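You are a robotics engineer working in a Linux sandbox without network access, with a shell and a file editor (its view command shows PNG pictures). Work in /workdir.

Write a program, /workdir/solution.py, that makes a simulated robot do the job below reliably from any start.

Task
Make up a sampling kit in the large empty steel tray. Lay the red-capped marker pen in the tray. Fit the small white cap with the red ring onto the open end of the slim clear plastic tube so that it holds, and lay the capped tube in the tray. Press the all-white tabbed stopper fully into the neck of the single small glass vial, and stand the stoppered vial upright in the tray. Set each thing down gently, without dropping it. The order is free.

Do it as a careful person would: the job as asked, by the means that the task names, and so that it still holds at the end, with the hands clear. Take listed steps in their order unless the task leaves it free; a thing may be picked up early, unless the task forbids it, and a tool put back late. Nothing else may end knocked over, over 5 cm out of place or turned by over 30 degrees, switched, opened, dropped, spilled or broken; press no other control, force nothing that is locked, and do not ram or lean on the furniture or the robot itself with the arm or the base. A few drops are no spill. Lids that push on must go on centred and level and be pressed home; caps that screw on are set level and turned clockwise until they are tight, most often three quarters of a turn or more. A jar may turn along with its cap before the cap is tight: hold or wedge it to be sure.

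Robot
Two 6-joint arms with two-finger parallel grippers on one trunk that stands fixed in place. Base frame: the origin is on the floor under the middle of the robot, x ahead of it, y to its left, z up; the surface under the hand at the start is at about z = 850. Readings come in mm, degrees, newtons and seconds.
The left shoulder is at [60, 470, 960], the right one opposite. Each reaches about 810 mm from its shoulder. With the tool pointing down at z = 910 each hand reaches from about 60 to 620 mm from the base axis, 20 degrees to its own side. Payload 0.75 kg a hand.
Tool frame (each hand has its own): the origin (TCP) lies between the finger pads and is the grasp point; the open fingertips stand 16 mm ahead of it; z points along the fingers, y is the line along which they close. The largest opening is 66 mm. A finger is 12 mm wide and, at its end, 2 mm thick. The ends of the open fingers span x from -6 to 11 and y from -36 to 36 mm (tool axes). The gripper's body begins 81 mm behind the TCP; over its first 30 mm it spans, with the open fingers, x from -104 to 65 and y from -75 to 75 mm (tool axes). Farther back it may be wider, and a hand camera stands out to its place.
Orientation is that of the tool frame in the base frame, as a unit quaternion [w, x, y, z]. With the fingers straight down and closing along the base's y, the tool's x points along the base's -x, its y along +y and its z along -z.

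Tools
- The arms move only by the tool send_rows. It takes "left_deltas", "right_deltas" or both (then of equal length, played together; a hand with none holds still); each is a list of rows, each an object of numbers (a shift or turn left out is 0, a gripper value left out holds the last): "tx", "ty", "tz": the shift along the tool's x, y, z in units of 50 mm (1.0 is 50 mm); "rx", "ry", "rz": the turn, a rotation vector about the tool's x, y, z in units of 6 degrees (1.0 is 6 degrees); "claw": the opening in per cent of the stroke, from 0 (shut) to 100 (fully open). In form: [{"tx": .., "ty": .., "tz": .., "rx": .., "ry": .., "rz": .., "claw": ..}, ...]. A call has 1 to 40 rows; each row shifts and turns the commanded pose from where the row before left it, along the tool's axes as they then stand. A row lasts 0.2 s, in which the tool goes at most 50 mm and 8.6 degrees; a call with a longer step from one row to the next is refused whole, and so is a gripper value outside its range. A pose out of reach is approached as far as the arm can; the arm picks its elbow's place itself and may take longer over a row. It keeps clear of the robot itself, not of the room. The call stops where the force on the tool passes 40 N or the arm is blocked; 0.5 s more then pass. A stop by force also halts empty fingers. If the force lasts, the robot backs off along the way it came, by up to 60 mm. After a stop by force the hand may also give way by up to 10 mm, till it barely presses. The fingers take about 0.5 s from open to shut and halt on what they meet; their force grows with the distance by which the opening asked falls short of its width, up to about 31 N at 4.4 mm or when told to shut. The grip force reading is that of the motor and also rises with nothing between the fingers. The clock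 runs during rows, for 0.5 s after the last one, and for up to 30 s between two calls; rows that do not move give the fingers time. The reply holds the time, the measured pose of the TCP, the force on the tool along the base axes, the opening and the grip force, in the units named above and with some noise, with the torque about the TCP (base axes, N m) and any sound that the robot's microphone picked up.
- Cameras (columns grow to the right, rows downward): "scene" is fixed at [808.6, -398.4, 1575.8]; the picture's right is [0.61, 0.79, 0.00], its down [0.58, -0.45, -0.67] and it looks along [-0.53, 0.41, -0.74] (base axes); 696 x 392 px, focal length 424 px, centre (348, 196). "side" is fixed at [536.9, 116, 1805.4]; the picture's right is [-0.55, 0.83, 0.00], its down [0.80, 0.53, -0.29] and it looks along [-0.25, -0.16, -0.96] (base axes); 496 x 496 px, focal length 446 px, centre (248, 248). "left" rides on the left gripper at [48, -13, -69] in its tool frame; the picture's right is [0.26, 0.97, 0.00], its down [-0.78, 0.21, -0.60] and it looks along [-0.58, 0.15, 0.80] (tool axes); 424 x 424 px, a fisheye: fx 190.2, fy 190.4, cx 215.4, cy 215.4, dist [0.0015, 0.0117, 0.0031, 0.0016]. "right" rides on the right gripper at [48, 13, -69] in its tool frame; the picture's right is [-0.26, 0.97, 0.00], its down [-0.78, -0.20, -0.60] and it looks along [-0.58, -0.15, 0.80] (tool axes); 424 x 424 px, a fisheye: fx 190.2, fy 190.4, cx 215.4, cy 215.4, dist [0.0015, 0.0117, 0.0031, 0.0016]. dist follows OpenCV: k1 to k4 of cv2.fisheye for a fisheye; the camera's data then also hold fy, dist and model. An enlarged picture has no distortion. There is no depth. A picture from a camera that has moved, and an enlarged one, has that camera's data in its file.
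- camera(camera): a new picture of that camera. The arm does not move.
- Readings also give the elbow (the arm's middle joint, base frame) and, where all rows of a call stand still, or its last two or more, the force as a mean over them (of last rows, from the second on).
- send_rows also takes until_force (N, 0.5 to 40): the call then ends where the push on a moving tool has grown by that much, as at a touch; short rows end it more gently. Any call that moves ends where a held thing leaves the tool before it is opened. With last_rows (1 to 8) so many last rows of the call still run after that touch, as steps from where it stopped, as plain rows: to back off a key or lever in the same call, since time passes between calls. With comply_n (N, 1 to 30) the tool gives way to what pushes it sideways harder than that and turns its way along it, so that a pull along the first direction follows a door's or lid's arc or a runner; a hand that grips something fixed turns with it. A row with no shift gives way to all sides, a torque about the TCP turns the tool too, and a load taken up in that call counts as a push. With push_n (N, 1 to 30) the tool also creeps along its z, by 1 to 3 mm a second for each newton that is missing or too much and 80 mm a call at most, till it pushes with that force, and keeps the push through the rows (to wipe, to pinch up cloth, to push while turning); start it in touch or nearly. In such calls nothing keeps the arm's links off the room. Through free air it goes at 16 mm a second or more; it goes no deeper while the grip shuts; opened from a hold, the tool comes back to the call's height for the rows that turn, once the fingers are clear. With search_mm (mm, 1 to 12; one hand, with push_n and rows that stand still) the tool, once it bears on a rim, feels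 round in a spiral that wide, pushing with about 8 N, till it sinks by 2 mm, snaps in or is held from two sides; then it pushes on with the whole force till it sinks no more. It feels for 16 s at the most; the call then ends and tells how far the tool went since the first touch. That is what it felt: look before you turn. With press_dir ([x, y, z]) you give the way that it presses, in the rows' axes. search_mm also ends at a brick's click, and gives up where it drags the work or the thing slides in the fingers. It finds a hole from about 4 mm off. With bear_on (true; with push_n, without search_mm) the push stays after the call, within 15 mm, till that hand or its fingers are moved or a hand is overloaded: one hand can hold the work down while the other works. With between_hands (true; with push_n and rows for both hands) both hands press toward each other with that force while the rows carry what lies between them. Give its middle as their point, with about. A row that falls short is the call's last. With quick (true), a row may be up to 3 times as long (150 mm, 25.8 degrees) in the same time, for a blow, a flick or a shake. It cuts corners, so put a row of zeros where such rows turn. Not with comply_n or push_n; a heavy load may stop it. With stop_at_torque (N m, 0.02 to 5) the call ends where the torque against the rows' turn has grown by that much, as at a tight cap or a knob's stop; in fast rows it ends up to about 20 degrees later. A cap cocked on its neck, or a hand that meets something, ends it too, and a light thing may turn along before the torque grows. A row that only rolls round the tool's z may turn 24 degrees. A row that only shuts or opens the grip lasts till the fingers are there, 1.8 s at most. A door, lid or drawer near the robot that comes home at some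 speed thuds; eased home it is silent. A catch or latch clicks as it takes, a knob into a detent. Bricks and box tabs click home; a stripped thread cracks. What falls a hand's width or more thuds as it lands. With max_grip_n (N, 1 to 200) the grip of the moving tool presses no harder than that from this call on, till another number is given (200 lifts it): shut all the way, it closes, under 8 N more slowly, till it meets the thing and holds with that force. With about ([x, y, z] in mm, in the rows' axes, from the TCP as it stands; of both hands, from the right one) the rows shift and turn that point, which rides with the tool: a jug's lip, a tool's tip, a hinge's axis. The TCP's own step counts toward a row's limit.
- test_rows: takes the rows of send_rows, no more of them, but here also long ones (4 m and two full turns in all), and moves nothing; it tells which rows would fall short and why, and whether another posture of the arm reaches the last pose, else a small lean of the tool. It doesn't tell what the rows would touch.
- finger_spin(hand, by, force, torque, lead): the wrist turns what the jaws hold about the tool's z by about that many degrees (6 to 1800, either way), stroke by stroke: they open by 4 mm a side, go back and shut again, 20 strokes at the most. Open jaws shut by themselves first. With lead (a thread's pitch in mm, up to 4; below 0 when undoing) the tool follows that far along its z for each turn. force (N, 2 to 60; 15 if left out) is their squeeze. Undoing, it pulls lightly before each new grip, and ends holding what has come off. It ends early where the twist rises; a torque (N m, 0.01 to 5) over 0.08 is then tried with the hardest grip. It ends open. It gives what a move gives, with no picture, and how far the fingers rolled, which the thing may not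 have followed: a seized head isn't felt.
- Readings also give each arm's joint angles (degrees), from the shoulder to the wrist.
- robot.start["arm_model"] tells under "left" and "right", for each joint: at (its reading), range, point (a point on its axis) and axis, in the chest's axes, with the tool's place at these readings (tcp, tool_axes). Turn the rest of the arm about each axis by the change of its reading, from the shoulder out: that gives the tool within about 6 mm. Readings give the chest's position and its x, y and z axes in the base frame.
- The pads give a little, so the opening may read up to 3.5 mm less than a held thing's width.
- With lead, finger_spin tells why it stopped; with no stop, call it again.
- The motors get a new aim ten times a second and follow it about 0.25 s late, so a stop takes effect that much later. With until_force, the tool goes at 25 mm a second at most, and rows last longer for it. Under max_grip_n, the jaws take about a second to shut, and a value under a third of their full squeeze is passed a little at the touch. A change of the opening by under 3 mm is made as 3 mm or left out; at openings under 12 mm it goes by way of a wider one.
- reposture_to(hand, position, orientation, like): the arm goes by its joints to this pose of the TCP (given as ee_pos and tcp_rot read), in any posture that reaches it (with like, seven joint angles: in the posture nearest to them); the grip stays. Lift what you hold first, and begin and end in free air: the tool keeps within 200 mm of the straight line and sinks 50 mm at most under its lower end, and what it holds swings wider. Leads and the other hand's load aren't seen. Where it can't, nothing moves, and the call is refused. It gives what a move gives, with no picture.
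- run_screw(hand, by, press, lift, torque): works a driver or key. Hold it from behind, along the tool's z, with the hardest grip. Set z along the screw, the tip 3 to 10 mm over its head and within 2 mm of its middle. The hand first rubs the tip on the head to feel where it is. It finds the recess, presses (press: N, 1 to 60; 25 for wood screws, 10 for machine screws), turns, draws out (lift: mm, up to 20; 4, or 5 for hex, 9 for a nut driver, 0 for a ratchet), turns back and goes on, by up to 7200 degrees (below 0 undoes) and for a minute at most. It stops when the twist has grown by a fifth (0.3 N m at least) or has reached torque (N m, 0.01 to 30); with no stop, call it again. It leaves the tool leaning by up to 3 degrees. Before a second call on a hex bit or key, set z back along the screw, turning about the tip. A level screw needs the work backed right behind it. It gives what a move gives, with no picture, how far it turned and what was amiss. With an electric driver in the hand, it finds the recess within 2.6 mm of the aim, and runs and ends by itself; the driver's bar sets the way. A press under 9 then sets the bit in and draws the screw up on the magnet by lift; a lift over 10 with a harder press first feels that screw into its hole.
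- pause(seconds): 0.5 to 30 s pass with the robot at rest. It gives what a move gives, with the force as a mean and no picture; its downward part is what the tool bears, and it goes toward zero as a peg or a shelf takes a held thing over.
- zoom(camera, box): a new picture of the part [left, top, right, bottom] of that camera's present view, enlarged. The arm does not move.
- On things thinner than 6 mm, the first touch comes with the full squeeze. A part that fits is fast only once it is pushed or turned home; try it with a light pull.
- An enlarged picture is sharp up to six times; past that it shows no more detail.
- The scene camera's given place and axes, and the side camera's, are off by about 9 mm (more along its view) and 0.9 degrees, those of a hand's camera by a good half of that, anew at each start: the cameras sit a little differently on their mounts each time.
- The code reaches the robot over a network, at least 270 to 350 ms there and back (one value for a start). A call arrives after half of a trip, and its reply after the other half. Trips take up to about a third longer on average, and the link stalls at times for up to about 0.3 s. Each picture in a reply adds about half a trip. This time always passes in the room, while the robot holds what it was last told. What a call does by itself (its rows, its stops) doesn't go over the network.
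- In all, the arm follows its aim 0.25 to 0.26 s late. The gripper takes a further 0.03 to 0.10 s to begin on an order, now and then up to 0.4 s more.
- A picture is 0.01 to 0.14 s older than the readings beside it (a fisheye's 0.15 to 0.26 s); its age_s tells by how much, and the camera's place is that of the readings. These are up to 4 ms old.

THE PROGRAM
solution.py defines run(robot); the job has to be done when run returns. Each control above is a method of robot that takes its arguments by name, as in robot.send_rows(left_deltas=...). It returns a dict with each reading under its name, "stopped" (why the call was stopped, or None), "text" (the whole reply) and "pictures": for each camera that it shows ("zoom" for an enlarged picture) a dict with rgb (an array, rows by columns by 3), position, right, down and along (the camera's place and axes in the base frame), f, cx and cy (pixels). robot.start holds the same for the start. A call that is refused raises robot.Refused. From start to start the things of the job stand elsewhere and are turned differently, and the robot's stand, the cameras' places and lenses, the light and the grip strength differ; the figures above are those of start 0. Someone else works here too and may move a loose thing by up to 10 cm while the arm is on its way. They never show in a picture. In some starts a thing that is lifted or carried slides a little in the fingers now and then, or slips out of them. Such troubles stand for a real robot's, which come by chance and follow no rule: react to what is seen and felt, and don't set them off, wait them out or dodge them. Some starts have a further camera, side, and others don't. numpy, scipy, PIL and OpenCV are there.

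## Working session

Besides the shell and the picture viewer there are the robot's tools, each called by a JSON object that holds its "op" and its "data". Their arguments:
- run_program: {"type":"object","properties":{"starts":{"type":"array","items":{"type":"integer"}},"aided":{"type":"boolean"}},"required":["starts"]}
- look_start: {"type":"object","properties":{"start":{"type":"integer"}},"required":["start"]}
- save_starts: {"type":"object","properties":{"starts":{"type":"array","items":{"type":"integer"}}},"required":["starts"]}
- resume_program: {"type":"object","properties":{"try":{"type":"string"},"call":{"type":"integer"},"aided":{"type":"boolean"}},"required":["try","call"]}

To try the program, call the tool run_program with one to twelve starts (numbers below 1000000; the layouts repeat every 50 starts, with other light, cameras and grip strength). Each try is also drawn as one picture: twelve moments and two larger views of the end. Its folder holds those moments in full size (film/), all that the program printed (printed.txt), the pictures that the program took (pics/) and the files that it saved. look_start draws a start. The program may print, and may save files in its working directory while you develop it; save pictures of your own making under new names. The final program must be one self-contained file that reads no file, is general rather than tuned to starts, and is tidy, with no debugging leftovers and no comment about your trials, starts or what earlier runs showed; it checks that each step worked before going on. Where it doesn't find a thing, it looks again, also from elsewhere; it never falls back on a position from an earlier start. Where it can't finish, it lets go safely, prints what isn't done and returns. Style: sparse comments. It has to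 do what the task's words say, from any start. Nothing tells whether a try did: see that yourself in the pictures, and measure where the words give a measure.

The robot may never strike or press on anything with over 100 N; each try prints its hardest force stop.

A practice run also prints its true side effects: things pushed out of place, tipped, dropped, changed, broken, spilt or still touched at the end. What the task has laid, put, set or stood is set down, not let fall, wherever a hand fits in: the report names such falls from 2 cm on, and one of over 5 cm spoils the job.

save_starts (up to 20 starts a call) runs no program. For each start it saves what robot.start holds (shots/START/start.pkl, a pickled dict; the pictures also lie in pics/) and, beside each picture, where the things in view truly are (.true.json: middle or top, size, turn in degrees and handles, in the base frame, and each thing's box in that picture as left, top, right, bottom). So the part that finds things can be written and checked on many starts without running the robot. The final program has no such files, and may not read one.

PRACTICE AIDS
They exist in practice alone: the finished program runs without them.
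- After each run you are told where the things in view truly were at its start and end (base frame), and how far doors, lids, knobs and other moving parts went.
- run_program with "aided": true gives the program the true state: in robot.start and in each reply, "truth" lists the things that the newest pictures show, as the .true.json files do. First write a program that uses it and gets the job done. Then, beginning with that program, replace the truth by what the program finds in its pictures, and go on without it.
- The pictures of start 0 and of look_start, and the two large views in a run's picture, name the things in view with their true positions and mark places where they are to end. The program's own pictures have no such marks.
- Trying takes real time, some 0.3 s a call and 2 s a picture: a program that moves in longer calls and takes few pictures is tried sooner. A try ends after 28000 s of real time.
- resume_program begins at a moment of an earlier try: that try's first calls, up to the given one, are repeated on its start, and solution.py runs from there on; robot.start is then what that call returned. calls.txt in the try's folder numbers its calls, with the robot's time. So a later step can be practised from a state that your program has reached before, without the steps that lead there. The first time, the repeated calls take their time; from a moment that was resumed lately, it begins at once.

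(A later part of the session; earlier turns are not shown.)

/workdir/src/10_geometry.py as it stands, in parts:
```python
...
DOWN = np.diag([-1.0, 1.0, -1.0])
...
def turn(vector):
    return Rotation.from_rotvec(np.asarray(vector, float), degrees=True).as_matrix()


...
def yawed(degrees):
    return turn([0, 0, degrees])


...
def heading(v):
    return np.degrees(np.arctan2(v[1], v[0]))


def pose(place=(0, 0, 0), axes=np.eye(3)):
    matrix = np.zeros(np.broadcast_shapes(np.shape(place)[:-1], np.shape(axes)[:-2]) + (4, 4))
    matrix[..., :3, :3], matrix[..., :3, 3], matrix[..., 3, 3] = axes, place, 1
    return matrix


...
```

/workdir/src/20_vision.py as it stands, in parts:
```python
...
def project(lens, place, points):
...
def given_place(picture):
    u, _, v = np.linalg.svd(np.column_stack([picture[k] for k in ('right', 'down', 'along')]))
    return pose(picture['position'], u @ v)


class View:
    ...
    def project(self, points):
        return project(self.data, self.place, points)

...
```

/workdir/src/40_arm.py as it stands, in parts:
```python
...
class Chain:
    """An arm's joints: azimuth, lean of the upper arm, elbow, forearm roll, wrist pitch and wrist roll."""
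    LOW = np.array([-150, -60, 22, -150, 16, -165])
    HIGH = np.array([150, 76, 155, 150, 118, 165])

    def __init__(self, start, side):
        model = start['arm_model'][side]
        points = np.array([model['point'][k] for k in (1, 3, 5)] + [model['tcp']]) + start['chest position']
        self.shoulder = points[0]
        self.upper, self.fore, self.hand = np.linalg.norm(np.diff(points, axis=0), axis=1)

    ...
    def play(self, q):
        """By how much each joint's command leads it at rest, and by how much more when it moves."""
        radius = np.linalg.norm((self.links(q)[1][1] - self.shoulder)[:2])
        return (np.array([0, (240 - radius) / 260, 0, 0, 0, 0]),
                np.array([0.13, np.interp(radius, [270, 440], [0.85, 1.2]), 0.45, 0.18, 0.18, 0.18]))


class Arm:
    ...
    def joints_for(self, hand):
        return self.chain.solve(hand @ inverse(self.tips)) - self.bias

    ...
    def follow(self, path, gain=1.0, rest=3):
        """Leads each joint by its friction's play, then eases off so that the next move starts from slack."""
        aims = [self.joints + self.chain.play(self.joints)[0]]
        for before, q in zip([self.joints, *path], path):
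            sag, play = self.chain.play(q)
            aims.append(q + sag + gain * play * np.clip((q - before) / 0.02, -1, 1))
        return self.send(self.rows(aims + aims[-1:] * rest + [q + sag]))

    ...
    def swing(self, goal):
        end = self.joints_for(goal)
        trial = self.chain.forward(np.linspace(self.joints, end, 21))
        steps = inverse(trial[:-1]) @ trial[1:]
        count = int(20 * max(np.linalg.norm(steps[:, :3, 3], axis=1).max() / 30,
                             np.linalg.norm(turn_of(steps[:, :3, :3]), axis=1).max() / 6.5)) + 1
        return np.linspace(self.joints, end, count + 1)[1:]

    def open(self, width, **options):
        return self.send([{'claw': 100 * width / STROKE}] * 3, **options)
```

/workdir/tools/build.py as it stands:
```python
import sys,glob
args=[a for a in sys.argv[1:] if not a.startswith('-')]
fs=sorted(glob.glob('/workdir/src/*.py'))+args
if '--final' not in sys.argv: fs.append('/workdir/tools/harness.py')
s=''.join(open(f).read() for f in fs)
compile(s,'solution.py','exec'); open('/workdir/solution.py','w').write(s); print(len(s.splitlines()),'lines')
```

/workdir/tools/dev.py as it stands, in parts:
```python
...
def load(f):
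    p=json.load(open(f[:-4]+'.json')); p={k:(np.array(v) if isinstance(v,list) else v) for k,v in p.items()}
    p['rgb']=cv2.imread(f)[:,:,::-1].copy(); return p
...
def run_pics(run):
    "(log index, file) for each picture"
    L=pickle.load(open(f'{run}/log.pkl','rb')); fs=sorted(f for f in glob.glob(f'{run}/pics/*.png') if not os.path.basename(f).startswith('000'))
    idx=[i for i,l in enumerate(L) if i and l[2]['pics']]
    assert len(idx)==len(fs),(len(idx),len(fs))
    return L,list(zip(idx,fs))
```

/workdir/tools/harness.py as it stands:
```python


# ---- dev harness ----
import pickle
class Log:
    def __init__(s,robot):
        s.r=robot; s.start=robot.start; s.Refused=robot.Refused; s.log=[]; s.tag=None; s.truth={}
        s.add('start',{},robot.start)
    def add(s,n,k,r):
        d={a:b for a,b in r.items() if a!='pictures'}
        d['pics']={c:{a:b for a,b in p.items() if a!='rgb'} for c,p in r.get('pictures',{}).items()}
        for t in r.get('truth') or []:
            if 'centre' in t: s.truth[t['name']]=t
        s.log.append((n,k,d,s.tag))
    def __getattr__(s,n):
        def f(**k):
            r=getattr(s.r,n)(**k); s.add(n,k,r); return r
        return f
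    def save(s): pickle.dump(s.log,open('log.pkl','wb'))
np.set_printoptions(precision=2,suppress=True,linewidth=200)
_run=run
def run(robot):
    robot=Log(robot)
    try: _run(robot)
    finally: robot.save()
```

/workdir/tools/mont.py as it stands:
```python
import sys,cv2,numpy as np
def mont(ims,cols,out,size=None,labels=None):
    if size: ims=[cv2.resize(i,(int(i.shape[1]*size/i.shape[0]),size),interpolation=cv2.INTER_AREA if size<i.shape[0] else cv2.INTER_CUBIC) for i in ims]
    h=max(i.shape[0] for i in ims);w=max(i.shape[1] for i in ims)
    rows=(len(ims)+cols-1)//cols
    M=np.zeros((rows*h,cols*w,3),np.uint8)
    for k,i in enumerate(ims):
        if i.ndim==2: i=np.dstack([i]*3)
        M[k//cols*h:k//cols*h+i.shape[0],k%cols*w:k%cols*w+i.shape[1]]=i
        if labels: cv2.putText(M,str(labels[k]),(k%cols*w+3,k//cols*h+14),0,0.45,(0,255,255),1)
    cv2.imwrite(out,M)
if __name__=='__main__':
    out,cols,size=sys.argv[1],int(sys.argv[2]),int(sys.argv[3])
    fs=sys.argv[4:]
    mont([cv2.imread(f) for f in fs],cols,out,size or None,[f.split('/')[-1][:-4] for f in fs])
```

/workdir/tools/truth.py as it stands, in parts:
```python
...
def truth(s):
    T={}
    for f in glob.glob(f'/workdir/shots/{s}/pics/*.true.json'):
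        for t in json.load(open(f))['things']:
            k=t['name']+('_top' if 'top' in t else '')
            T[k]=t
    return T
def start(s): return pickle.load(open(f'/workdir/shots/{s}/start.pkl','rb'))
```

{"op": "run_program", "data": {"starts": [5], "aided": true}}

```text
start 5: the program ran to its end; ended at 162 s after 85 calls; force stops 0; side effects: none; picture: runs/009_start5/film.png
truly, at the start (base frame, mm): marker pen middle [390.0, 180.0, 859.0], turned 9.0 degrees; steel instrument tray top [476.0, -74.0, 851.0], turned -66.0 degrees; plastic reservoir tube middle [298.0, 22.0, 859.0], turned -91.0 degrees; white tabbed stopper middle [295.0, -181.0, 860.0], turned -43.0 degrees; vial neck top [442.0, -228.0, 882.0], turned 152.0 degrees; empty glass vial middle [442.0, -228.0, 872.0], turned 152.0 degrees; red-ringed cap middle [250.0, -100.0, 864.0], turned -90.0 degrees; steel instrument tray middle [476.0, -74.0, 861.0], turned -66.0 degrees; lab balance tare button middle [691.0, 120.0, 911.0], slid to -0.0 (shut 0.0, open 2.0)
truly, at the end (base frame, mm): marker pen middle [390.0, 180.0, 859.0], turned 9.0 degrees; steel instrument tray top [476.0, -74.0, 851.0], turned -66.0 degrees; plastic reservoir tube middle [298.0, 22.0, 859.0], turned -91.0 degrees; white tabbed stopper middle [295.0, -181.0, 860.0], turned -43.0 degrees; vial neck top [442.0, -228.0, 882.0], turned 152.0 degrees; empty glass vial middle [442.0, -228.0, 872.0], turned 152.0 degrees; steel instrument tray middle [476.0, -74.0, 861.0], turned -66.0 degrees; red-ringed cap middle [250.0, -100.0, 864.0], turned -90.0 degrees; lab balance tare button middle [691.0, 120.0, 911.0], slid to -0.0 (shut 0.0, open 2.0)
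truly, parts that move: lab balance tare button slides from 0 (shut) to 2 (open) mm: -0 at the start, -0 to -0 on the way, -0 at the end
-0.38 -0.09 -0.03  0.07 -0.07] [-1.22 -1.39 -1.31] [0.23, -0.35, 0.02] [-0.1, -0.0, 959.9]
[ 0.96 -0.76  0.5   0.    0.    0.  ] [ 0.99 -0.41 -0.03 -0.03  0.03 -0.04] [4.59 2.96 2.77] [-0.04, 0.05, 0.06] [-0.1, -0.0, 959.9]
[ 0.96 -0.76  0.6   0.    0.    0.  ] [ 0.98 -0.41  0.04 -0.03 -0.04 -0.05] [5.02 2.94 2.89] [-0.04, 0.0, 0.04] [-0.1, -0.0, 959.9]
[ 0.96 -0.76  0.7   0.    0.    0.  ] [ 0.96 -0.4   0.06  0.04  0.01 -0.08] [4.56 3.02 1.85] [0.17, -0.27, 0.06] [-0.1, -0.0, 959.9]
[ 0.96 -0.76  0.8   0.    0.    0.  ] [ 1.04 -0.39  0.19 -0.07  0.11 -0.09] [5.8  4.57 3.51] [-0.09, 0.08, 0.01] [-0.1, -0.0, 959.9]
[ 0.96 -0.76  0.9   0.    0.    0.  ] [ 1.05 -0.42  0.29 -0.07  0.04 -0.08] [5.25 3.64 3.43] [-0.09, 0.07, 0.03] [-0.1, -0.0, 959.9]
[ 0.96 -0.76  1.    0.    0.    0.  ] [ 1.02 -0.39  0.32  0.    0.07 -0.12] [4.68 3.   1.85] [0.15, -0.28, -0.01] [-0.1, -0.0, 959.9]
[ 0.96 -0.76  1.1   0.    0.    0.  ] [ 1.03 -0.39  0.49 -0.01  0.07 -0.11] [5.81 4.18 3.57] [-0.08, 0.07, 0.02] [-0.1, -0.0, 959.9]
[ 0.96 -0.76  1.2   0.    0.    0.  ] [ 1.04 -0.42  0.58 -0.01  0.01 -0.11] [5.76 4.02 2.9 ] [-0.09, 0.08, -0.01] [-0.1, -0.0, 959.9]
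[ 0.96 -0.76  1.3   0.    0.    0.  ] [ 1.05 -0.44  0.78 -0.03 -0.01 -0.09] [5.63 4.12 3.19] [0.0, -0.05, 0.03] [-0.1, -0.0, 959.9]
[ 0.96 -0.76  1.4   0.    0.    0.  ] [ 1.07 -0.43  0.92  0.04 -0.08 -0.09] [5.87 4.72 3.72] [-0.19, 0.18, 0.0] [-0.1, -0.0, 959.9]
[ 0.96 -0.76  1.5   0.    0.    0.  ] [ 1.11 -0.43  0.97 -0.05 -0.06 -0.03] [5.28 4.35 3.74] [-0.15, 0.15, -0.01] [-0.1, -0.0, 959.9]
[ 0.96 -0.76  1.6   0.    0.    0.  ] [ 1.03 -0.42  1.18  0.   -0.03 -0.12] [5.1  3.47 3.17] [0.02, -0.11, 0.03] [-0.1, -0.0, 959.9]
[ 0.96 -0.76  1.7   0.    0.    0.  ] [ 1.05 -0.45  1.27  0.   -0.08 -0.09] [4.15 2.51 1.82] [0.07, -0.06, 0.0] [-0.1, -0.0, 959.9]
[ 0.96 -0.76  1.8   0.    0.    0.  ] [ 1.02 -0.43  1.3   0.08 -0.05 -0.15] [5.85 5.31 3.25] [-0.06, 0.07, 0.0] [-0.1, -0.0, 959.9]
[ 0.96 -0.76  1.9   0.    0.    0.  ] [ 1.08 -0.37  1.39 -0.03  0.04 -0.06] [6.09 5.12 2.55] [0.13, -0.2, -0.01] [-0.1, -0.0, 959.9]
[ 0.96 -0.76  2.    0.    0.    0.  ] [ 1.04 -0.35  1.41  0.04  0.09 -0.12] [5.42 4.03 3.12] [-0.05, -0.01, -0.01] [-0.1, -0.0, 959.9]
pause
[ 1.05 -0.38  1.51  0.04  0.02 -0.11] [4.24 3.57 2.42]
[ 1.06 -0.39  1.6   0.04 -0.06 -0.09] [3.52 2.83 1.6 ]
[ 1.1  -0.36  1.6  -0.05 -0.02 -0.03] [2.77 2.3  1.55]
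[ 1.11 -0.37  1.63 -0.05 -0.04 -0.02] [2.44 2.08 1.16]
[ 1.11 -0.39  1.68 -0.05 -0.07 -0.03] [1.69 1.41 1.02]
```

```bash
cd /workdir && cut -c1-140 runs/009_start5/printed.txt | head -66
```

```text
still
[ 0.   -0.76  0.    0.    0.    0.  ] [ 0.03 -0.06  0.08 -0.07 -0.1   0.05] [ 3.36  1.56 -0.42] [-0.04, 0.16, 0.03] [-0.1, -0.0, 959.9]
[ 0.   -0.76  0.    0.    0.    0.  ] [ 0.04 -0.06  0.05 -0.07 -0.08  0.06] [ 3.01  1.61 -0.39] [-0.04, 0.17, 0.03] [-0.1, -0.0, 959.9]
[ 0.   -0.76  0.    0.    0.    0.  ] [ 0.05 -0.04  0.03 -0.07 -0.07  0.07] [ 3.12  1.52 -0.34] [-0.03, 0.18, 0.03] [-0.1, -0.0, 959.9]
[ 0.   -0.76  0.    0.    0.    0.  ] [ 0.05 -0.05  0.01 -0.07 -0.06  0.07] [ 2.51  1.37 -0.61] [0.02, 0.17, 0.0] [-0.1, -0.0, 959.9]
[ 0.   -0.76  0.    0.    0.    0.  ] [ 0.07 -0.06  0.01 -0.07 -0.04  0.09] [ 2.59  1.21 -0.41] [-0.03, 0.11, 0.0] [-0.1, -0.0, 959.9]
[ 0.   -0.76  0.    0.    0.    0.  ] [ 0.1  -0.12  0.08 -0.14 -0.14  0.14] [ 2.47  1.29 -0.29] [0.01, 0.13, 0.04] [-0.1, -0.0, 959.9]
tiny
[ 0.04 -0.76  0.    0.    0.    0.  ] [ 0.13 -0.08 -0.01 -0.14 -0.1   0.16] [ 1.66  0.58 -0.75] [-0.03, 0.11, -0.01] [-0.1, -0.0, 959.9]
[ 0.08 -0.76  0.    0.    0.    0.  ] [ 0.1  -0.11  0.03 -0.05 -0.17  0.11] [ 0.71 -0.29 -0.96] [0.05, 0.08, 0.05] [-0.1, -0.0, 959.9]
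[ 0.12 -0.76  0.    0.    0.    0.  ] [ 0.11 -0.09 -0.06 -0.05 -0.1  -0.11] [-7.68 -6.52 -5.38] [0.2, -0.38, -0.03] [-0.1, -0.0, 959.9]
[ 0.16 -0.76  0.    0.    0.    0.  ] [ 0.16 -0.15 -0.08 -0.12 -0.12 -0.04] [-6.43 -5.85 -4.49] [0.18, -0.31, -0.02] [-0.1, -0.0, 959.9]
[ 0.2  -0.76  0.    0.    0.    0.  ] [ 0.17 -0.14 -0.12 -0.12 -0.08 -0.03] [-0.71 -1.52 -2.62] [0.16, -0.33, 0.01] [-0.1, -0.0, 959.9]
[ 0.24 -0.76  0.    0.    0.    0.  ] [ 0.28 -0.1  -0.21 -0.05  0.05 -0.05] [-3.6  -3.4  -4.22] [0.15, -0.31, -0.01] [-0.1, -0.0, 959.9]
[ 0.28 -0.76  0.    0.    0.    0.  ] [ 0.3  -0.11 -0.23 -0.05  0.09 -0.04] [-0.76 -0.97 -2.39] [0.14, -0.27, -0.03] [-0.1, -0.0, 959.9]
[ 0.32 -0.76  0.    0.    0.    0.  ] [ 0.34 -0.16 -0.17 -0.12 -0.01  0.02] [-0.41 -0.85 -2.62] [0.18, -0.26, 0.01] [-0.1, -0.0, 959.9]
[ 0.36 -0.76  0.    0.    0.    0.  ] [ 0.36 -0.17 -0.18 -0.12  0.01  0.04] [-1.34 -1.8  -2.98] [0.23, -0.34, -0.01] [-0.1, -0.0, 959.9]
[ 0.4  -0.76  0.    0.    0.    0.  ] [ 0.42 -0.12 -0.34 -0.05  0.2  -0.14] [-4.87 -4.11 -4.37] [0.26, -0.39, 0.07] [-0.1, -0.0, 959.9]
[ 0.44 -0.76  0.    0.    0.    0.  ] [ 0.47 -0.16 -0.31 -0.12  0.13 -0.07] [-4.41 -4.19 -3.87] [0.2, -0.31, 0.02] [-0.1, -0.0, 959.9]
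[ 0.48 -0.76  0.    0.    0.    0.  ] [ 0.49 -0.17 -0.32 -0.12  0.15 -0.05] [ 0.73 -0.12 -1.41] [0.01, -0.12, 0.03] [-0.1, -0.0, 959.9]
[ 0.52 -0.76  0.    0.    0.    0.  ] [ 0.5  -0.16 -0.35 -0.12  0.17 -0.04] [ 0.82 -0.08 -0.57] [0.03, -0.15, 0.04] [-0.1, -0.0, 959.9]
[ 0.56 -0.76  0.    0.    0.    0.  ] [ 0.51 -0.18 -0.33 -0.12  0.16 -0.04] [ 0.88 -0.23 -0.54] [0.0, -0.11, 0.05] [-0.1, -0.0, 959.9]
[ 0.6  -0.76  0.    0.    0.    0.  ] [ 0.55 -0.19 -0.33 -0.12  0.18  0.  ] [ 0.46 -0.32 -0.98] [0.08, -0.13, 0.06] [-0.1, -0.0, 959.9]
[ 0.64 -0.76  0.    0.    0.    0.  ] [ 0.51 -0.25 -0.24 -0.03  0.07 -0.17] [ 2.55  1.41 -0.02] [-0.12, 0.0, -0.01] [-0.1, -0.0, 959.9]
[ 0.68 -0.76  0.    0.    0.    0.  ] [ 0.6  -0.23 -0.29 -0.03  0.11 -0.2 ] [ 1.05  0.18 -0.21] [-0.08, -0.01, 0.02] [-0.1, -0.0, 959.9]
[ 0.72 -0.76  0.    0.    0.    0.  ] [ 0.62 -0.23 -0.29 -0.03  0.1  -0.18] [2.49 1.68 0.13] [-0.06, -0.01, 0.01] [-0.1, -0.0, 959.9]
[ 0.76 -0.76  0.    0.    0.    0.  ] [ 0.71 -0.22 -0.3  -0.03  0.11 -0.2 ] [-0.52 -1.39 -1.28] [-0.02, -0.09, 0.02] [-0.1, -0.0, 959.9]
[ 0.8  -0.76  0.    0.    0.    0.  ] [ 0.74 -0.21 -0.32 -0.03  0.11 -0.28] [ 1.88  0.25 -0.03] [-0.07, -0.01, 0.02] [-0.1, -0.0, 959.9]
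[ 0.84 -0.76  0.    0.    0.    0.  ] [ 0.77 -0.23 -0.29 -0.03  0.11 -0.26] [2.05 0.66 0.06] [-0.07, -0.01, 0.04] [-0.1, -0.0, 959.9]
[ 0.88 -0.76  0.    0.    0.    0.  ] [ 0.8  -0.22 -0.32 -0.03  0.13 -0.23] [ 2.06  0.89 -0.01] [-0.04, -0.02, 0.06] [-0.1, -0.0, 959.9]
[ 0.92 -0.76  0.    0.    0.    0.  ] [ 0.83 -0.21 -0.32 -0.03  0.11 -0.2 ] [1.97 0.93 0.32] [-0.07, -0.02, -0.01] [-0.1, -0.0, 959.9]
[ 0.96 -0.76  0.    0.    0.    0.  ] [ 0.83 -0.22 -0.3  -0.03  0.11 -0.19] [1.62 0.66 0.51] [-0.06, -0.02, 0.02] [-0.1, -0.0, 959.9]
alt
[ 0.26 -0.76  0.    0.    0.    0.  ] [ 0.35 -0.17 -0.36  0.04  0.2  -0.34] [7.49 6.97 2.69] [-0.21, 0.15, -0.05] [-0.1, -0.0, 959.9]
[ 0.96 -0.76  0.    0.    0.    0.  ] [ 0.81 -0.24 -0.25  0.04  0.17 -0.23] [5.49 3.58 0.49] [-0.02, -0.09, 0.02] [-0.1, -0.0, 959.9]
[ 0.26 -0.76  0.    0.    0.    0.  ] [ 0.46 -0.23 -0.23  0.04  0.13 -0.24] [4.27 3.76 1.14] [-0.12, 0.1, 0.02] [-0.1, -0.0, 959.9]
[ 0.96 -0.76  0.    0.    0.    0.  ] [ 0.92 -0.26 -0.22  0.04  0.16 -0.23] [3.93 2.26 0.82] [-0.1, 0.07, 0.03] [-0.1, -0.0, 959.9]
[ 0.26 -0.76  0.    0.    0.    0.  ] [ 0.52 -0.29 -0.16  0.04  0.13 -0.18] [ 0.54  1.39 -0.24] [-0.05, -0.01, 0.01] [-0.1, -0.0, 959.9]
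[ 0.96 -0.76  0.    0.    0.    0.  ] [ 0.89 -0.28 -0.18  0.04  0.13 -0.15] [3.58 2.1  0.54] [-0.08, -0.03, 0.0] [-0.1, -0.0, 959.9]
[ 0.26 -0.76  0.    0.    0.    0.  ] [ 0.55 -0.28 -0.19  0.04  0.15 -0.15] [-2.93 -1.89 -1.86] [-0.02, -0.08, 0.01] [-0.1, -0.0, 959.9]
[ 0.96 -0.76  0.    0.    0.    0.  ] [ 0.97 -0.28 -0.19  0.04  0.15 -0.07] [-1.42 -1.85 -1.78] [0.03, -0.06, 0.02] [-0.1, -0.0, 959.9]
[ 0.26 -0.76  0.    0.    0.    0.  ] [ 0.49 -0.24 -0.3   0.04  0.23 -0.09] [2.25 2.24 1.41] [-0.3, 0.25, -0.01] [-0.1, -0.0, 959.9]
[ 0.96 -0.76  0.    0.    0.    0.  ] [ 0.97 -0.27 -0.28  0.04  0.23 -0.18] [ 0.04 -1.34 -0.83] [-0.04, -0.07, 0.03] [-0.1, -0.0, 959.9]
[ 0.26 -0.76  0.    0.    0.    0.  ] [ 0.52 -0.26 -0.32  0.04  0.26 -0.17] [ 0.45  0.92 -0.5 ] [-0.02, -0.01, 0.0] [-0.1, -0.0, 959.9]
[ 0.96 -0.76  0.    0.    0.    0.  ] [ 0.92 -0.3  -0.22 -0.03  0.11 -0.1 ] [1.18 0.04 0.63] [-0.23, 0.16, -0.03] [-0.1, -0.0, 959.9]
alt long rest
[ 0.26 -0.76  0.    0.    0.    0.  ] [ 0.48 -0.27 -0.33  0.06  0.11 -0.22] [-3.49 -1.97 -2.09] [0.03, -0.13, 0.02] [-0.1, -0.0, 959.9]
[ 0.96 -0.76  0.    0.    0.    0.  ] [ 0.89 -0.34 -0.18  0.06  0.04 -0.15] [5.15 3.29 2.6 ] [-0.24, 0.21, -0.01] [-0.1, -0.0, 959.9]
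[ 0.26 -0.76  0.    0.    0.    0.  ] [ 0.45 -0.38 -0.08  0.06 -0.02 -0.14] [2.29 2.45 1.77] [-0.23, 0.16, -0.03] [-0.1, -0.0, 959.9]
[ 0.96 -0.76  0.    0.    0.    0.  ] [ 0.92 -0.34 -0.22  0.06  0.08 -0.12] [-0.81 -1.44 -1.13] [-0.03, -0.07, 0.03] [-0.1, -0.0, 959.9]
[ 0.26 -0.76  0.    0.    0.    0.  ] [ 0.45 -0.32 -0.25  0.06  0.09 -0.13] [ 0.2   0.97 -0.38] [-0.08, -0.02, -0.06] [-0.1, -0.0, 959.9]
[ 0.96 -0.76  0.    0.    0.    0.  ] [ 0.92 -0.39 -0.16  0.08 -0.09 -0.25] [-0.3  -0.79 -1.09] [-0.02, -0.04, 0.02] [-0.1, -0.0, 959.9]
[ 0.26 -0.76  0.    0.    0.    0.  ] [ 0.45 -0.4  -0.13  0.08 -0.11 -0.14] [2.23 2.73 1.7 ] [-0.19, 0.2, -0.03] [-0.1, -0.0, 959.9]
[ 0.96 -0.76  0.    0.    0.    0.  ] [ 0.84 -0.37 -0.15  0.15 -0.03 -0.22] [5.14 3.57 2.57] [-0.28, 0.24, -0.02] [-0.1, -0.0, 959.9]
slow
[ 0.26 -0.76  0.    0.    0.    0.  ] [ 0.43 -0.44 -0.03  0.08 -0.17 -0.28] [1.55 2.22 1.48] [-0.24, 0.22, 0.02] [-0.1, -0.0, 959.9]
[ 0.96 -0.76  0.    0.    0.    0.  ] [ 0.76 -0.4  -0.04  0.08 -0.19 -0.17] [ 1.   -0.18  0.55] [-0.2, 0.16, 0.03] [-0.1, -0.0, 959.9]
[ 0.26 -0.76  0.    0.    0.    0.  ] [ 0.55 -0.45 -0.04  0.08 -0.16 -0.27] [ 0.69  1.62 -0.41] [-0.06, 0.01, 0.02] [-0.1, -0.0, 959.9]
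[ 0.96 -0.76  0.    0.    0.    0.  ] [ 1.15 -0.39 -0.16 -0.09 -0.11 -0.09] [-6.15 -6.17 -3.65] [0.38, -0.27, 0.04] [-0.1, -0.0, 959.9]
[ 0.26 -0.76  0.    0.    0.    0.  ] [ 0.59 -0.41 -0.12 -0.09 -0.14 -0.08] [-1.04  0.    0.07] [-0.2, 0.16, 0.08] [-0.1, -0.0, 959.9]
[ 0.96 -0.76  0.    0.    0.    0.  ] [ 0.9  -0.44 -0.12 -0.09 -0.09  0.01] [2.47 1.44 1.39] [-0.33, 0.28, 0.01] [-0.1, -0.0, 959.9]
[ 0.26 -0.76  0.    0.    0.    0.  ] [ 0.58 -0.45 -0.06 -0.09 -0.16  0.02] [2.69 3.2  2.06] [-0.28, 0.21, 0.0] [-0.1, -0.0, 959.9]
[ 0.96 -0.76  0.    0.    0.    0.  ] [ 0.89 -0.42 -0.01 -0.09 -0.22 -0.  ] [0.93 0.44 0.77] [-0.2, 0.18, 0.0] [-0.1, -0.0, 959.9]
elbow
[ 0.96 -0.76  0.1   0.    0.    0.  ] [ 0.86 -0.46  0.04  0.01 -0.31 -0.06] [0.84 0.41 0.37] [-0.15, 0.18, 0.0] [-0.1, -0.0, 959.9]
[ 0.96 -0.76  0.2   0.    0.    0.  ] [ 0.9  -0.46  0.06  0.01 -0.33 -0.02] [3.9  2.56 1.91] [-0.22, 0.22, -0.04] [-0.1, -0.0, 959.9]
```

```bash
cd /workdir
python3 - <<'EOF'
s=open('/workdir/src/40_arm.py').read()
s=s.replace("np.array([0.13, np.interp(radius, [270, 440], [0.85, 1.2]), 0.45, 0.18, 0.18, 0.18])","np.array([0.11, np.interp(radius, [270, 440], [0.78, 1.08]), 0.33, 0.1, 0.1, 0.1])")
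s=s.replace("(q - before) / 0.02","(q - before) / 0.1").replace("LOW = np.array([-150, -60, 22,","LOW = np.array([-150, -60, 35,")
open('/workdir/src/40_arm.py','w').write(s)
EOF
cat > exp/e3.py <<'EOF'

def run(robot):
    arms=[Arm(robot,'left'),Arm(robot,'right')]
    park=lambda a: a.follow(a.swing(pose([270,0.85*a.chain.shoulder[1],1080],DOWN)))
    for a in arms: park(a)
    robot.camera(camera='scene')
    for box in ([0,0,348,196],[348,0,696,196],[0,196,348,392],[348,196,696,392]): pass
    if 'side' in robot.start['pictures']: robot.camera(camera='side')
    c=np.array(robot.truth['steel instrument tray']['centre'],float)
    for a in arms:
        robot.tag=('fingers',a.side); robot.zoom(camera=a.side,box=[125,110,305,290])
        az=heading(c-a.chain.shoulder)
        H=[]
        for t in (10,25,40,55):
            for s in (-50,0,50):
                for sp in (-70,0,70):
                    R=turn(yawed(az+s)@[0,-t,0])@yawed(az+sp)@DOWN
                    H.append(pose(c-170*R[:,2],R))
        H=np.array(H); Q=a.joints_for(H); ok=np.all((Q>a.chain.LOW)&(Q<a.chain.HIGH),1)&(Q[:,4]>25)
        H,Q=H[ok],Q[ok]; W=Q*[1,1,1,.5,1,.5]
        ch=[np.argmin(np.linalg.norm(W-W.mean(0),axis=1))]
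        while len(ch)<6: ch.append(np.argmax(np.linalg.norm(W[:,None]-W[ch],axis=2).min(1)))
        for k in ch:
            robot.tag=('tray',a.side)
            a.follow(a.swing(H[k])); print(a.side,len(H),a.joints)
            p=robot.camera(camera=a.side)['pictures'][a.side]
            u,v=project(p,given_place(p),c); w=105
            u,v=np.clip([u,v],w,424-w)
            robot.zoom(camera=a.side,box=[int(u-w),int(v-w),int(u+w),int(v+w)])
        park(a)
EOF
python3 tools/build.py exp/e3.py
```

```text
481 lines
```

{"op": "run_program", "data": {"starts": [0,2,7,16], "aided": true}}

```text
start 0: the program ran to its end; ended at 101 s after 44 calls; force stops 0; side effects: none; picture: runs/010_start0/film.png
truly, at the start (base frame, mm): marker pen middle [444.0, 230.0, 859.0], turned 2.0 degrees; steel instrument tray top [542.0, -21.0, 851.0], turned -36.0 degrees; plastic reservoir tube middle [348.0, 72.0, 859.0], turned -91.0 degrees; white tabbed stopper middle [356.0, -288.0, 860.0], turned 42.0 degrees; vial neck top [453.0, -295.0, 882.0], turned -68.0 degrees; empty glass vial middle [453.0, -295.0, 872.0], turned -68.0 degrees; red-ringed cap middle [300.0, -50.0, 864.0], turned -90.0 degrees; steel instrument tray middle [542.0, -21.0, 861.0], turned -36.0 degrees
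truly, at the end (base frame, mm): marker pen middle [444.0, 230.0, 859.0], turned 2.0 degrees; steel instrument tray top [547.0, -15.0, 851.0], turned -41.0 degrees; plastic reservoir tube middle [348.0, 72.0, 859.0], turned -91.0 degrees; white tabbed stopper middle [356.0, -288.0, 860.0], turned 42.0 degrees; vial neck top [453.0, -295.0, 882.0], turned -68.0 degrees; empty glass vial middle [453.0, -295.0, 872.0], turned -68.0 degrees; red-ringed cap middle [300.0, -50.0, 864.0], turned -90.0 degrees
truly, parts that move: lab balance tare button slides from 0 (shut) to 2 (open) mm: -0 at the start, -0 to -0 on the way, -0 at the end; lab balance side door slides from 0 (shut) to 108 (open) mm: 0 at the start, 0 to 0 on the way, 0 at the end; front carton flap turns from 0 (shut) to 180 (open) degrees: 104 at the start, 104 to 104 on the way, 104 at the end
left 9 [-45.5   29.68  73.58   0.57  37.37  -0.21]
left 9 [-19.35  54.09  46.39 -57.12  72.72 111.34]
left 9 [ -72.     54.05   47.31   56.64   72.69 -111.56]
left 9 [-18.87  54.15  45.82 -56.6   72.86 -28.58]
left 9 [-71.73  54.51  45.81  55.6   72.68  29.4 ]
left 9 [-19.5   54.28  46.28 -55.84  72.41  41.03]
right 18 [42.94 40.67 45.67 -0.35 68.85  0.11]
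right 18 [ 70.51  47.63  58.19 -57.97  71.05 116.72]
right 18 [  15.55   47.85   57.27   57.61   71.44 -115.93]
right 18 [42.43 24.52 82.98  0.82 32.81 69.2 ]
right 18 [ 43.26  24.36  81.99  -0.5   34.32 -69.21]
right 18 [15.07 48.34 56.16 57.87 71.94 23.82]

start 2: the program ran to its end; ended at 85 s after 44 calls; force stops 0; side effects: vial tipped; picture: runs/010_start2/film.png
truly, at the start (base frame, mm): marker pen middle [369.0, 187.0, 859.0], turned 74.0 degrees; steel instrument tray top [543.0, -82.0, 851.0], turned -178.0 degrees; plastic reservoir tube middle [298.0, 22.0, 859.0], turned -91.0 degrees; white tabbed stopper middle [209.0, -147.0, 860.0], turned -162.0 degrees; vial neck top [485.0, -190.0, 882.0], turned 76.0 degrees; empty glass vial middle [485.0, -190.0, 872.0], turned 76.0 degrees; red-ringed cap middle [250.0, -100.0, 864.0], turned -90.0 degrees; steel instrument tray middle [543.0, -82.0, 861.0], turned -178.0 degrees
truly, at the end (base frame, mm): marker pen middle [369.0, 187.0, 859.0], turned 74.0 degrees; steel instrument tray top [543.0, -82.0, 851.0], turned -178.0 degrees; plastic reservoir tube middle [298.0, 22.0, 859.0], turned -91.0 degrees; white tabbed stopper middle [209.0, -147.0, 860.0], turned -162.0 degrees; vial neck top [543.0, -175.0, 862.0], turned 100.0 degrees; empty glass vial middle [534.0, -177.0, 862.0], turned 100.0 degrees; red-ringed cap middle [250.0, -100.0, 864.0], turned -90.0 degrees
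truly, parts that move: lab balance tare button slides from 0 (shut) to 2 (open) mm: -0 at the start, -0 to -0 on the way, -0 at the end; lab balance side door slides from 0 (shut) to 108 (open) mm: 0 at the start, 0 to 0 on the way, 0 at the end; front carton flap turns from 0 (shut) to 180 (open) degrees: 104 at the start, 104 to 104 on the way, 104 at the end; back carton flap turns from 0 (shut) to 180 (open) degrees: 104 at the start, 104 to 104 on the way, 104 at the end
left 3 [-48.81  37.84  60.2    0.17  42.49   0.1 ]
left 3 [-48.63  38.11  60.11  -0.24  41.11 -69.52]
left 3 [-49.05  38.21  59.76   0.75  41.76  68.92]
left 3 [-49.13  38.91  59.6    0.08  42.01  70.08]
left 3 [-49.12  38.87  60.36  -0.01  40.82  69.73]
left 3 [-49.1   38.83  59.52   0.76  41.88  69.16]
right 18 [38.57 31.79 59.84 -0.03 63.67 -0.18]
right 18 [ 68.84  41.28  69.93 -59.25  70.22 122.51]
right 18 [   9.09   41.85   69.71   59.19   70.25 -122.56]
right 18 [ 39.3   16.66  92.16  -1.05  31.17 -68.79]
right 18 [38.44 16.65 91.74  0.04 32.07 70.24]
right 18 [ 8.59 42.14 68.13 59.45 70.69 17.39]

start 7: the program ran to its end; ended at 103 s after 44 calls; force stops 0; side effects: none; picture: runs/010_start7/film.png
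truly, at the start (base frame, mm): marker pen middle [233.0, 206.0, 859.0], turned -119.0 degrees; steel instrument tray top [464.0, -89.0, 851.0], turned 88.0 degrees; plastic reservoir tube middle [298.0, 72.0, 859.0], turned -91.0 degrees; white tabbed stopper middle [275.0, -314.0, 860.0], turned 69.0 degrees; vial neck top [412.0, -277.0, 882.0], turned 9.0 degrees; empty glass vial middle [412.0, -277.0, 872.0], turned 9.0 degrees; red-ringed cap middle [250.0, -50.0, 864.0], turned -90.0 degrees; steel instrument tray middle [464.0, -89.0, 861.0], turned 88.0 degrees
truly, at the end (base frame, mm): marker pen middle [233.0, 206.0, 859.0], turned -119.0 degrees; steel instrument tray top [464.0, -89.0, 851.0], turned 87.0 degrees; plastic reservoir tube middle [298.0, 72.0, 859.0], turned -91.0 degrees; white tabbed stopper middle [275.0, -314.0, 860.0], turned 69.0 degrees; vial neck top [412.0, -277.0, 882.0], turned 9.0 degrees; empty glass vial middle [412.0, -277.0, 872.0], turned 9.0 degrees; red-ringed cap middle [250.0, -50.0, 864.0], turned -90.0 degrees; steel instrument tray middle [464.0, -89.0, 861.0], turned 87.0 degrees
truly, parts that move: lab balance tare button slides from 0 (shut) to 2 (open) mm: -0 at the start, -0 to -0 on the way, -0 at the end; lab balance side door slides from 0 (shut) to 108 (open) mm: 0 at the start, 0 to 0 on the way, 0 at the end; front carton flap turns from 0 (shut) to 180 (open) degrees: 104 at the start, 104 to 104 on the way, 104 at the end; back carton flap turns from 0 (shut) to 180 (open) degrees: 104 at the start, 104 to 104 on the way, 104 at the end
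left 9 [-54.25  30.21  73.11   0.49  37.49  -0.1 ]
left 9 [-27.98  54.21  45.97 -56.59  72.92 110.95]
left 9 [ -80.27   55.11   45.86   56.28   72.87 -110.74]
left 9 [-27.41  54.06  46.01 -57.04  72.93 -28.71]
left 9 [-80.72  55.14  45.54  56.5   72.61  28.62]
left 9 [-27.63  54.24  44.88 -55.97  73.41  40.64]
right 27 [43.63 18.65 79.24 -0.65 57.44  0.34]
right 27 [ 77.36  31.38  85.18 -59.97  70.37 129.79]
right 27 [   9.18   32.04   85.53   59.89   70.3  -129.87]
right 27 [43.25 38.33 43.29 -0.2  88.06 69.84]
right 27 [ 43.7   38.55  42.86  -0.23  87.82 -69.66]
right 27 [ 42.78   6.19 105.95   0.84  29.07  68.9 ]

start 16: the program ran to its end; ended at 103 s after 44 calls; force stops 0; side effects: none; picture: runs/010_start16/film.png
truly, at the start (base frame, mm): marker pen middle [409.0, 133.0, 859.0], turned -13.0 degrees; steel instrument tray top [458.0, -15.0, 851.0], turned -92.0 degrees; plastic reservoir tube middle [298.0, 22.0, 859.0], turned -91.0 degrees; white tabbed stopper middle [301.0, -226.0, 860.0], turned -34.0 degrees; vial neck top [487.0, -230.0, 882.0], turned -56.0 degrees; empty glass vial middle [487.0, -230.0, 872.0], turned -56.0 degrees; red-ringed cap middle [250.0, -100.0, 864.0], turned -90.0 degrees; steel instrument tray middle [458.0, -15.0, 861.0], turned -92.0 degrees; top drawer middle [471.0, -20.0, 693.0], slid to 0.0 (shut 0.0, open 455.0); lab balance tare button middle [691.0, 120.0, 911.0], slid to -0.0 (shut 0.0, open 2.0)
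truly, at the end (base frame, mm): marker pen middle [409.0, 133.0, 859.0], turned -13.0 degrees; steel instrument tray top [458.0, -15.0, 851.0], turned -92.0 degrees; plastic reservoir tube middle [298.0, 22.0, 859.0], turned -91.0 degrees; white tabbed stopper middle [301.0, -226.0, 860.0], turned -34.0 degrees; vial neck top [487.0, -230.0, 882.0], turned -56.0 degrees; empty glass vial middle [487.0, -230.0, 872.0], turned -56.0 degrees; red-ringed cap middle [250.0, -100.0, 864.0], turned -90.0 degrees
truly, parts that move: top drawer slides from 0 (shut) to 455 (open) mm: 0 at the start, 0 to 0 on the way, 0 at the end; lab balance tare button slides from 0 (shut) to 2 (open) mm: -0 at the start, -0 to -0 on the way, -0 at the end; lab balance side door slides from 0 (shut) to 108 (open) mm: 0 at the start, 0 to 0 on the way, 0 at the end; front carton flap turns from 0 (shut) to 180 (open) degrees: 104 at the start, 104 to 104 on the way, 104 at the end
left 18 [-50.62  33.04  58.33   0.52  64.08  -0.08]
left 18 [-21.22  42.77  66.67 -58.94  70.63 120.78]
left 18 [ -80.22   42.38   67.74   58.59   70.44 -121.11]
left 18 [-51.13  18.22  90.37   0.7   31.54  69.12]
left 18 [-50.2   18.22  89.76  -0.85  31.85 -68.89]
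left 18 [-80.01  43.51  66.36  59.01  70.63  19.09]
right 24 [48.99 28.18 65.75 -0.18 61.79  0.1 ]
right 24 [  18.19   38.81   73.05   59.51   70.23 -124.18]
right 24 [ 79.39  39.02  72.89 -58.64  70.6  123.21]
right 24 [ 49.36  14.31  95.75  -0.23  29.99 -69.77]
right 24 [48.55 14.28 95.51  0.29 30.77 69.9 ]
right 24 [34.47 45.7  36.09 22.6  86.28 56.4 ]
```

```bash
cd /workdir && python3 - <<'EOF'
import sys; sys.path.insert(0,'/workdir/tools')
from dev import *
ims=[]
for s in (0,2,7,16):
    L,P=run_pics(f'runs/010_start{s}')
    Z=[f for i,f in P if L[i][3] and L[i][3][0]=='tray' and L[i][0]=='zoom']
    ims+=[cv2.imread(f) for f in Z[0:3]+Z[6:9]]
    if s==0: print([ (load(f)['f'],load(f)['cx'],load(f)['cy']) for f in Z])
mont(ims,6,'v/a.png',300)
EOF
```

```text
[(217.8, 218.3, 392.7), (98.9, 211.8, 211.8), (217.8, 218.3, 392.7), (138.3, 127.4, 296.3), (98.9, 211.8, 211.8), (216.5, 215.6, 393.9), (98.9, 211.8, 211.8), (98.9, 211.8, 211.8), (98.9, 211.8, 211.8), (137.4, 129.1, 294.5), (217.6, 221.1, 393.2), (140.7, 301.7, 301.7)]
```

View /workdir/v/a.png

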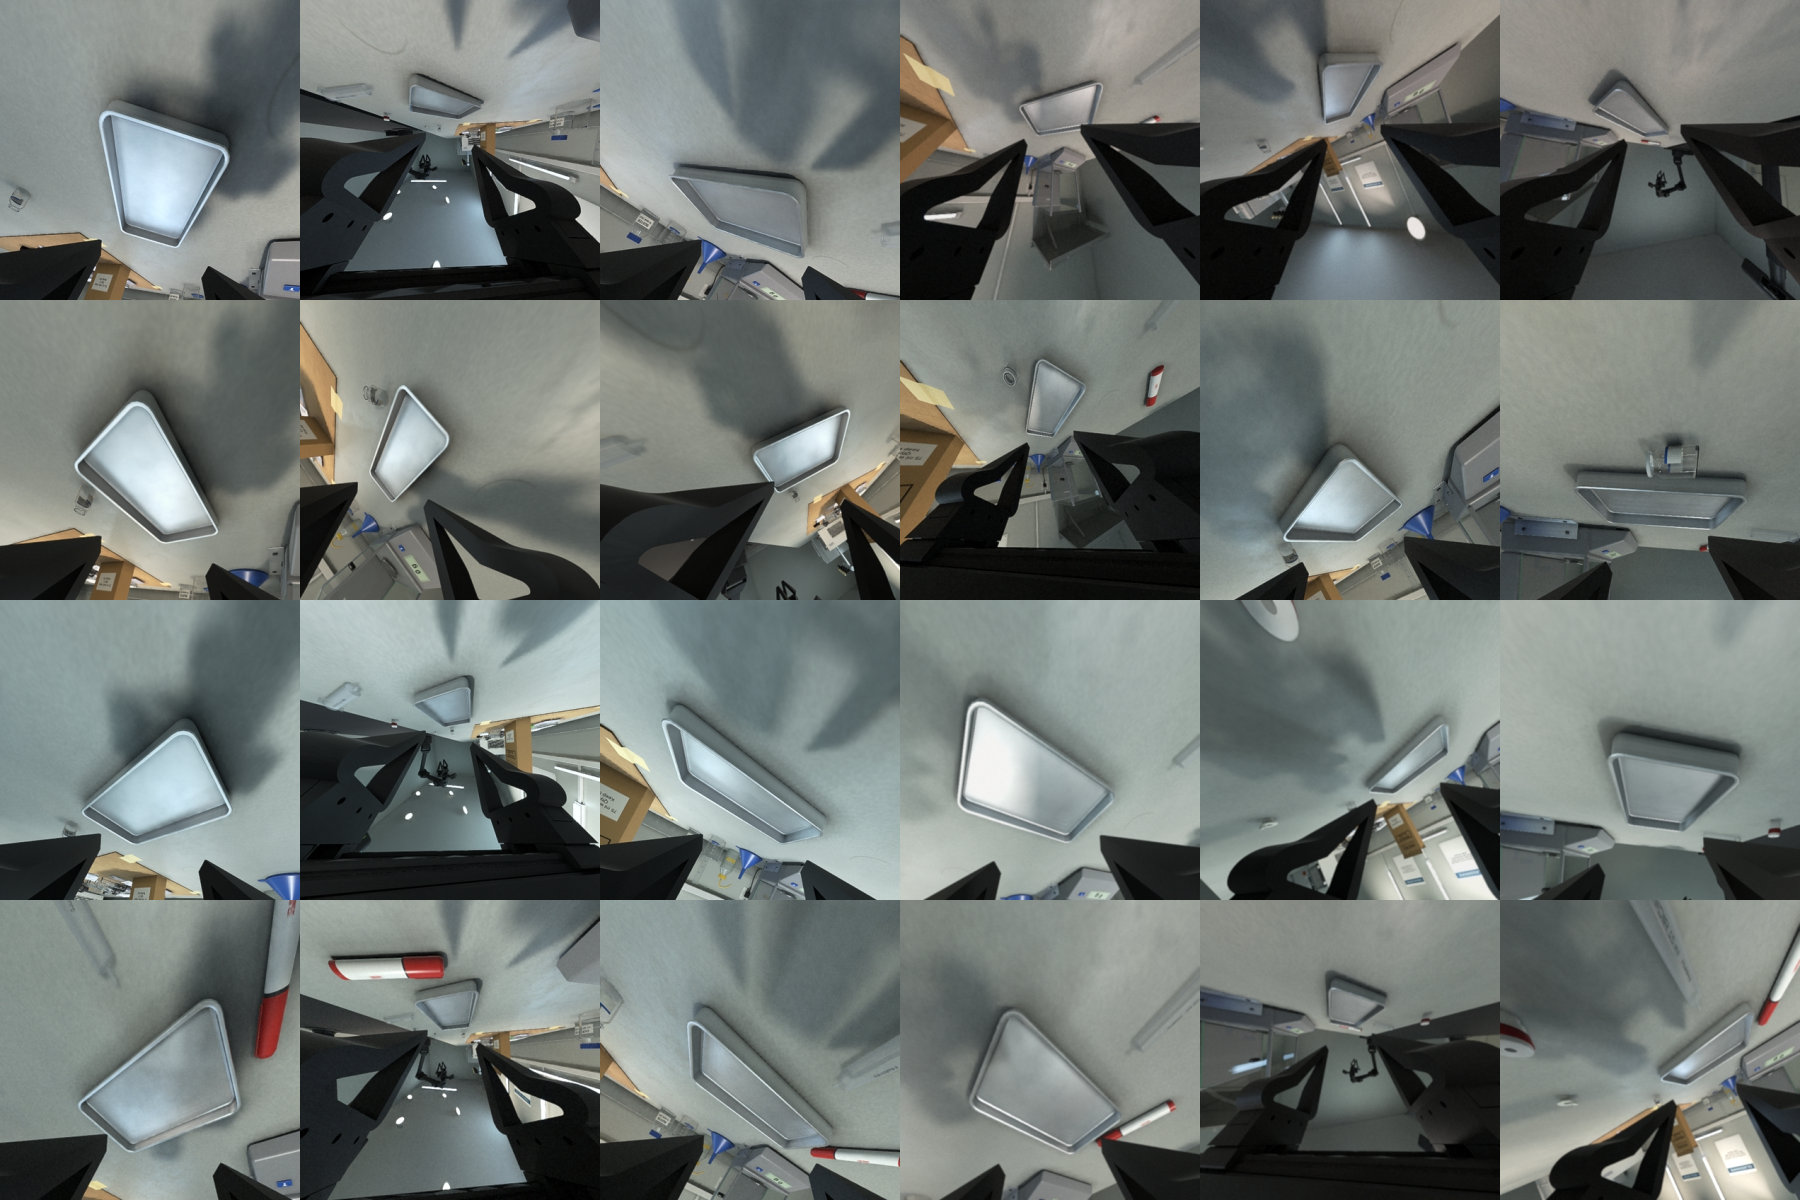

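View /workdir/runs/010_start2/film.png

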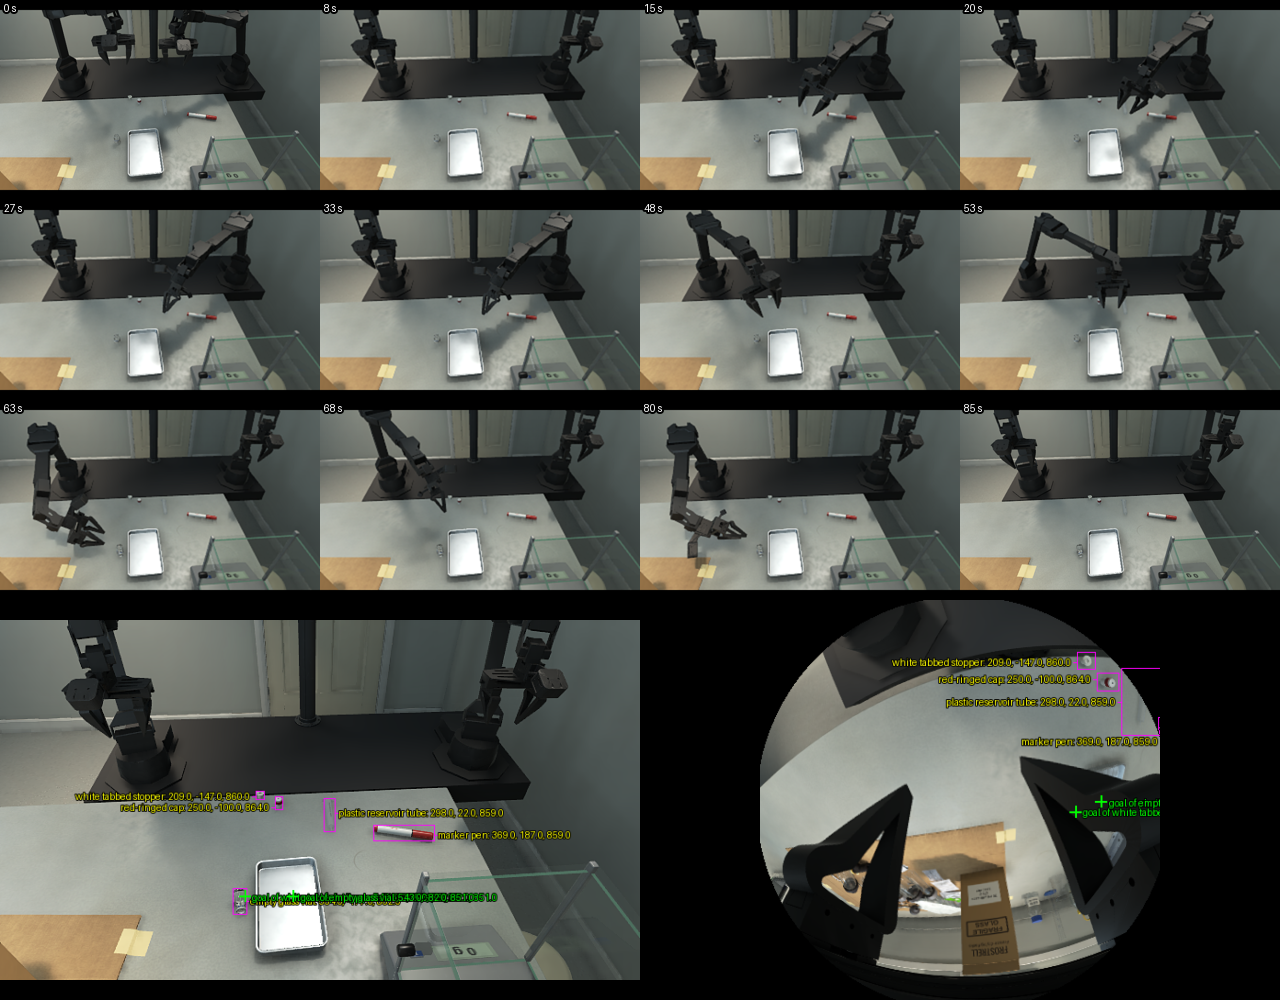

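```bash
cd /workdir && python3 - <<'EOF'
import sys; sys.path.insert(0,'/workdir/tools')
from dev import *
ims=[]
for s,k in ((0,0),(2,0),(7,6),(16,6)):
    L,P=run_pics(f'runs/010_start{s}')
    Z=[f for i,f in P if L[i][3] and L[i][3][0]=='tray' and L[i][0]=='zoom']
    F=[f for i,f in P if L[i][3] and L[i][3][0]=='tray' and L[i][0]=='camera']
    ims+=[cv2.resize(cv2.imread(Z[k])[110:370,90:350],None,fx=2,fy=2,interpolation=cv2.INTER_CUBIC),cv2.resize(cv2.imread(F[k])[10:218,110:318],None,fx=2.5,fy=2.5,interpolation=cv2.INTER_CUBIC)]
mont(ims,4,'v/a.png',450)
EOF
```

```text
(no output)
```

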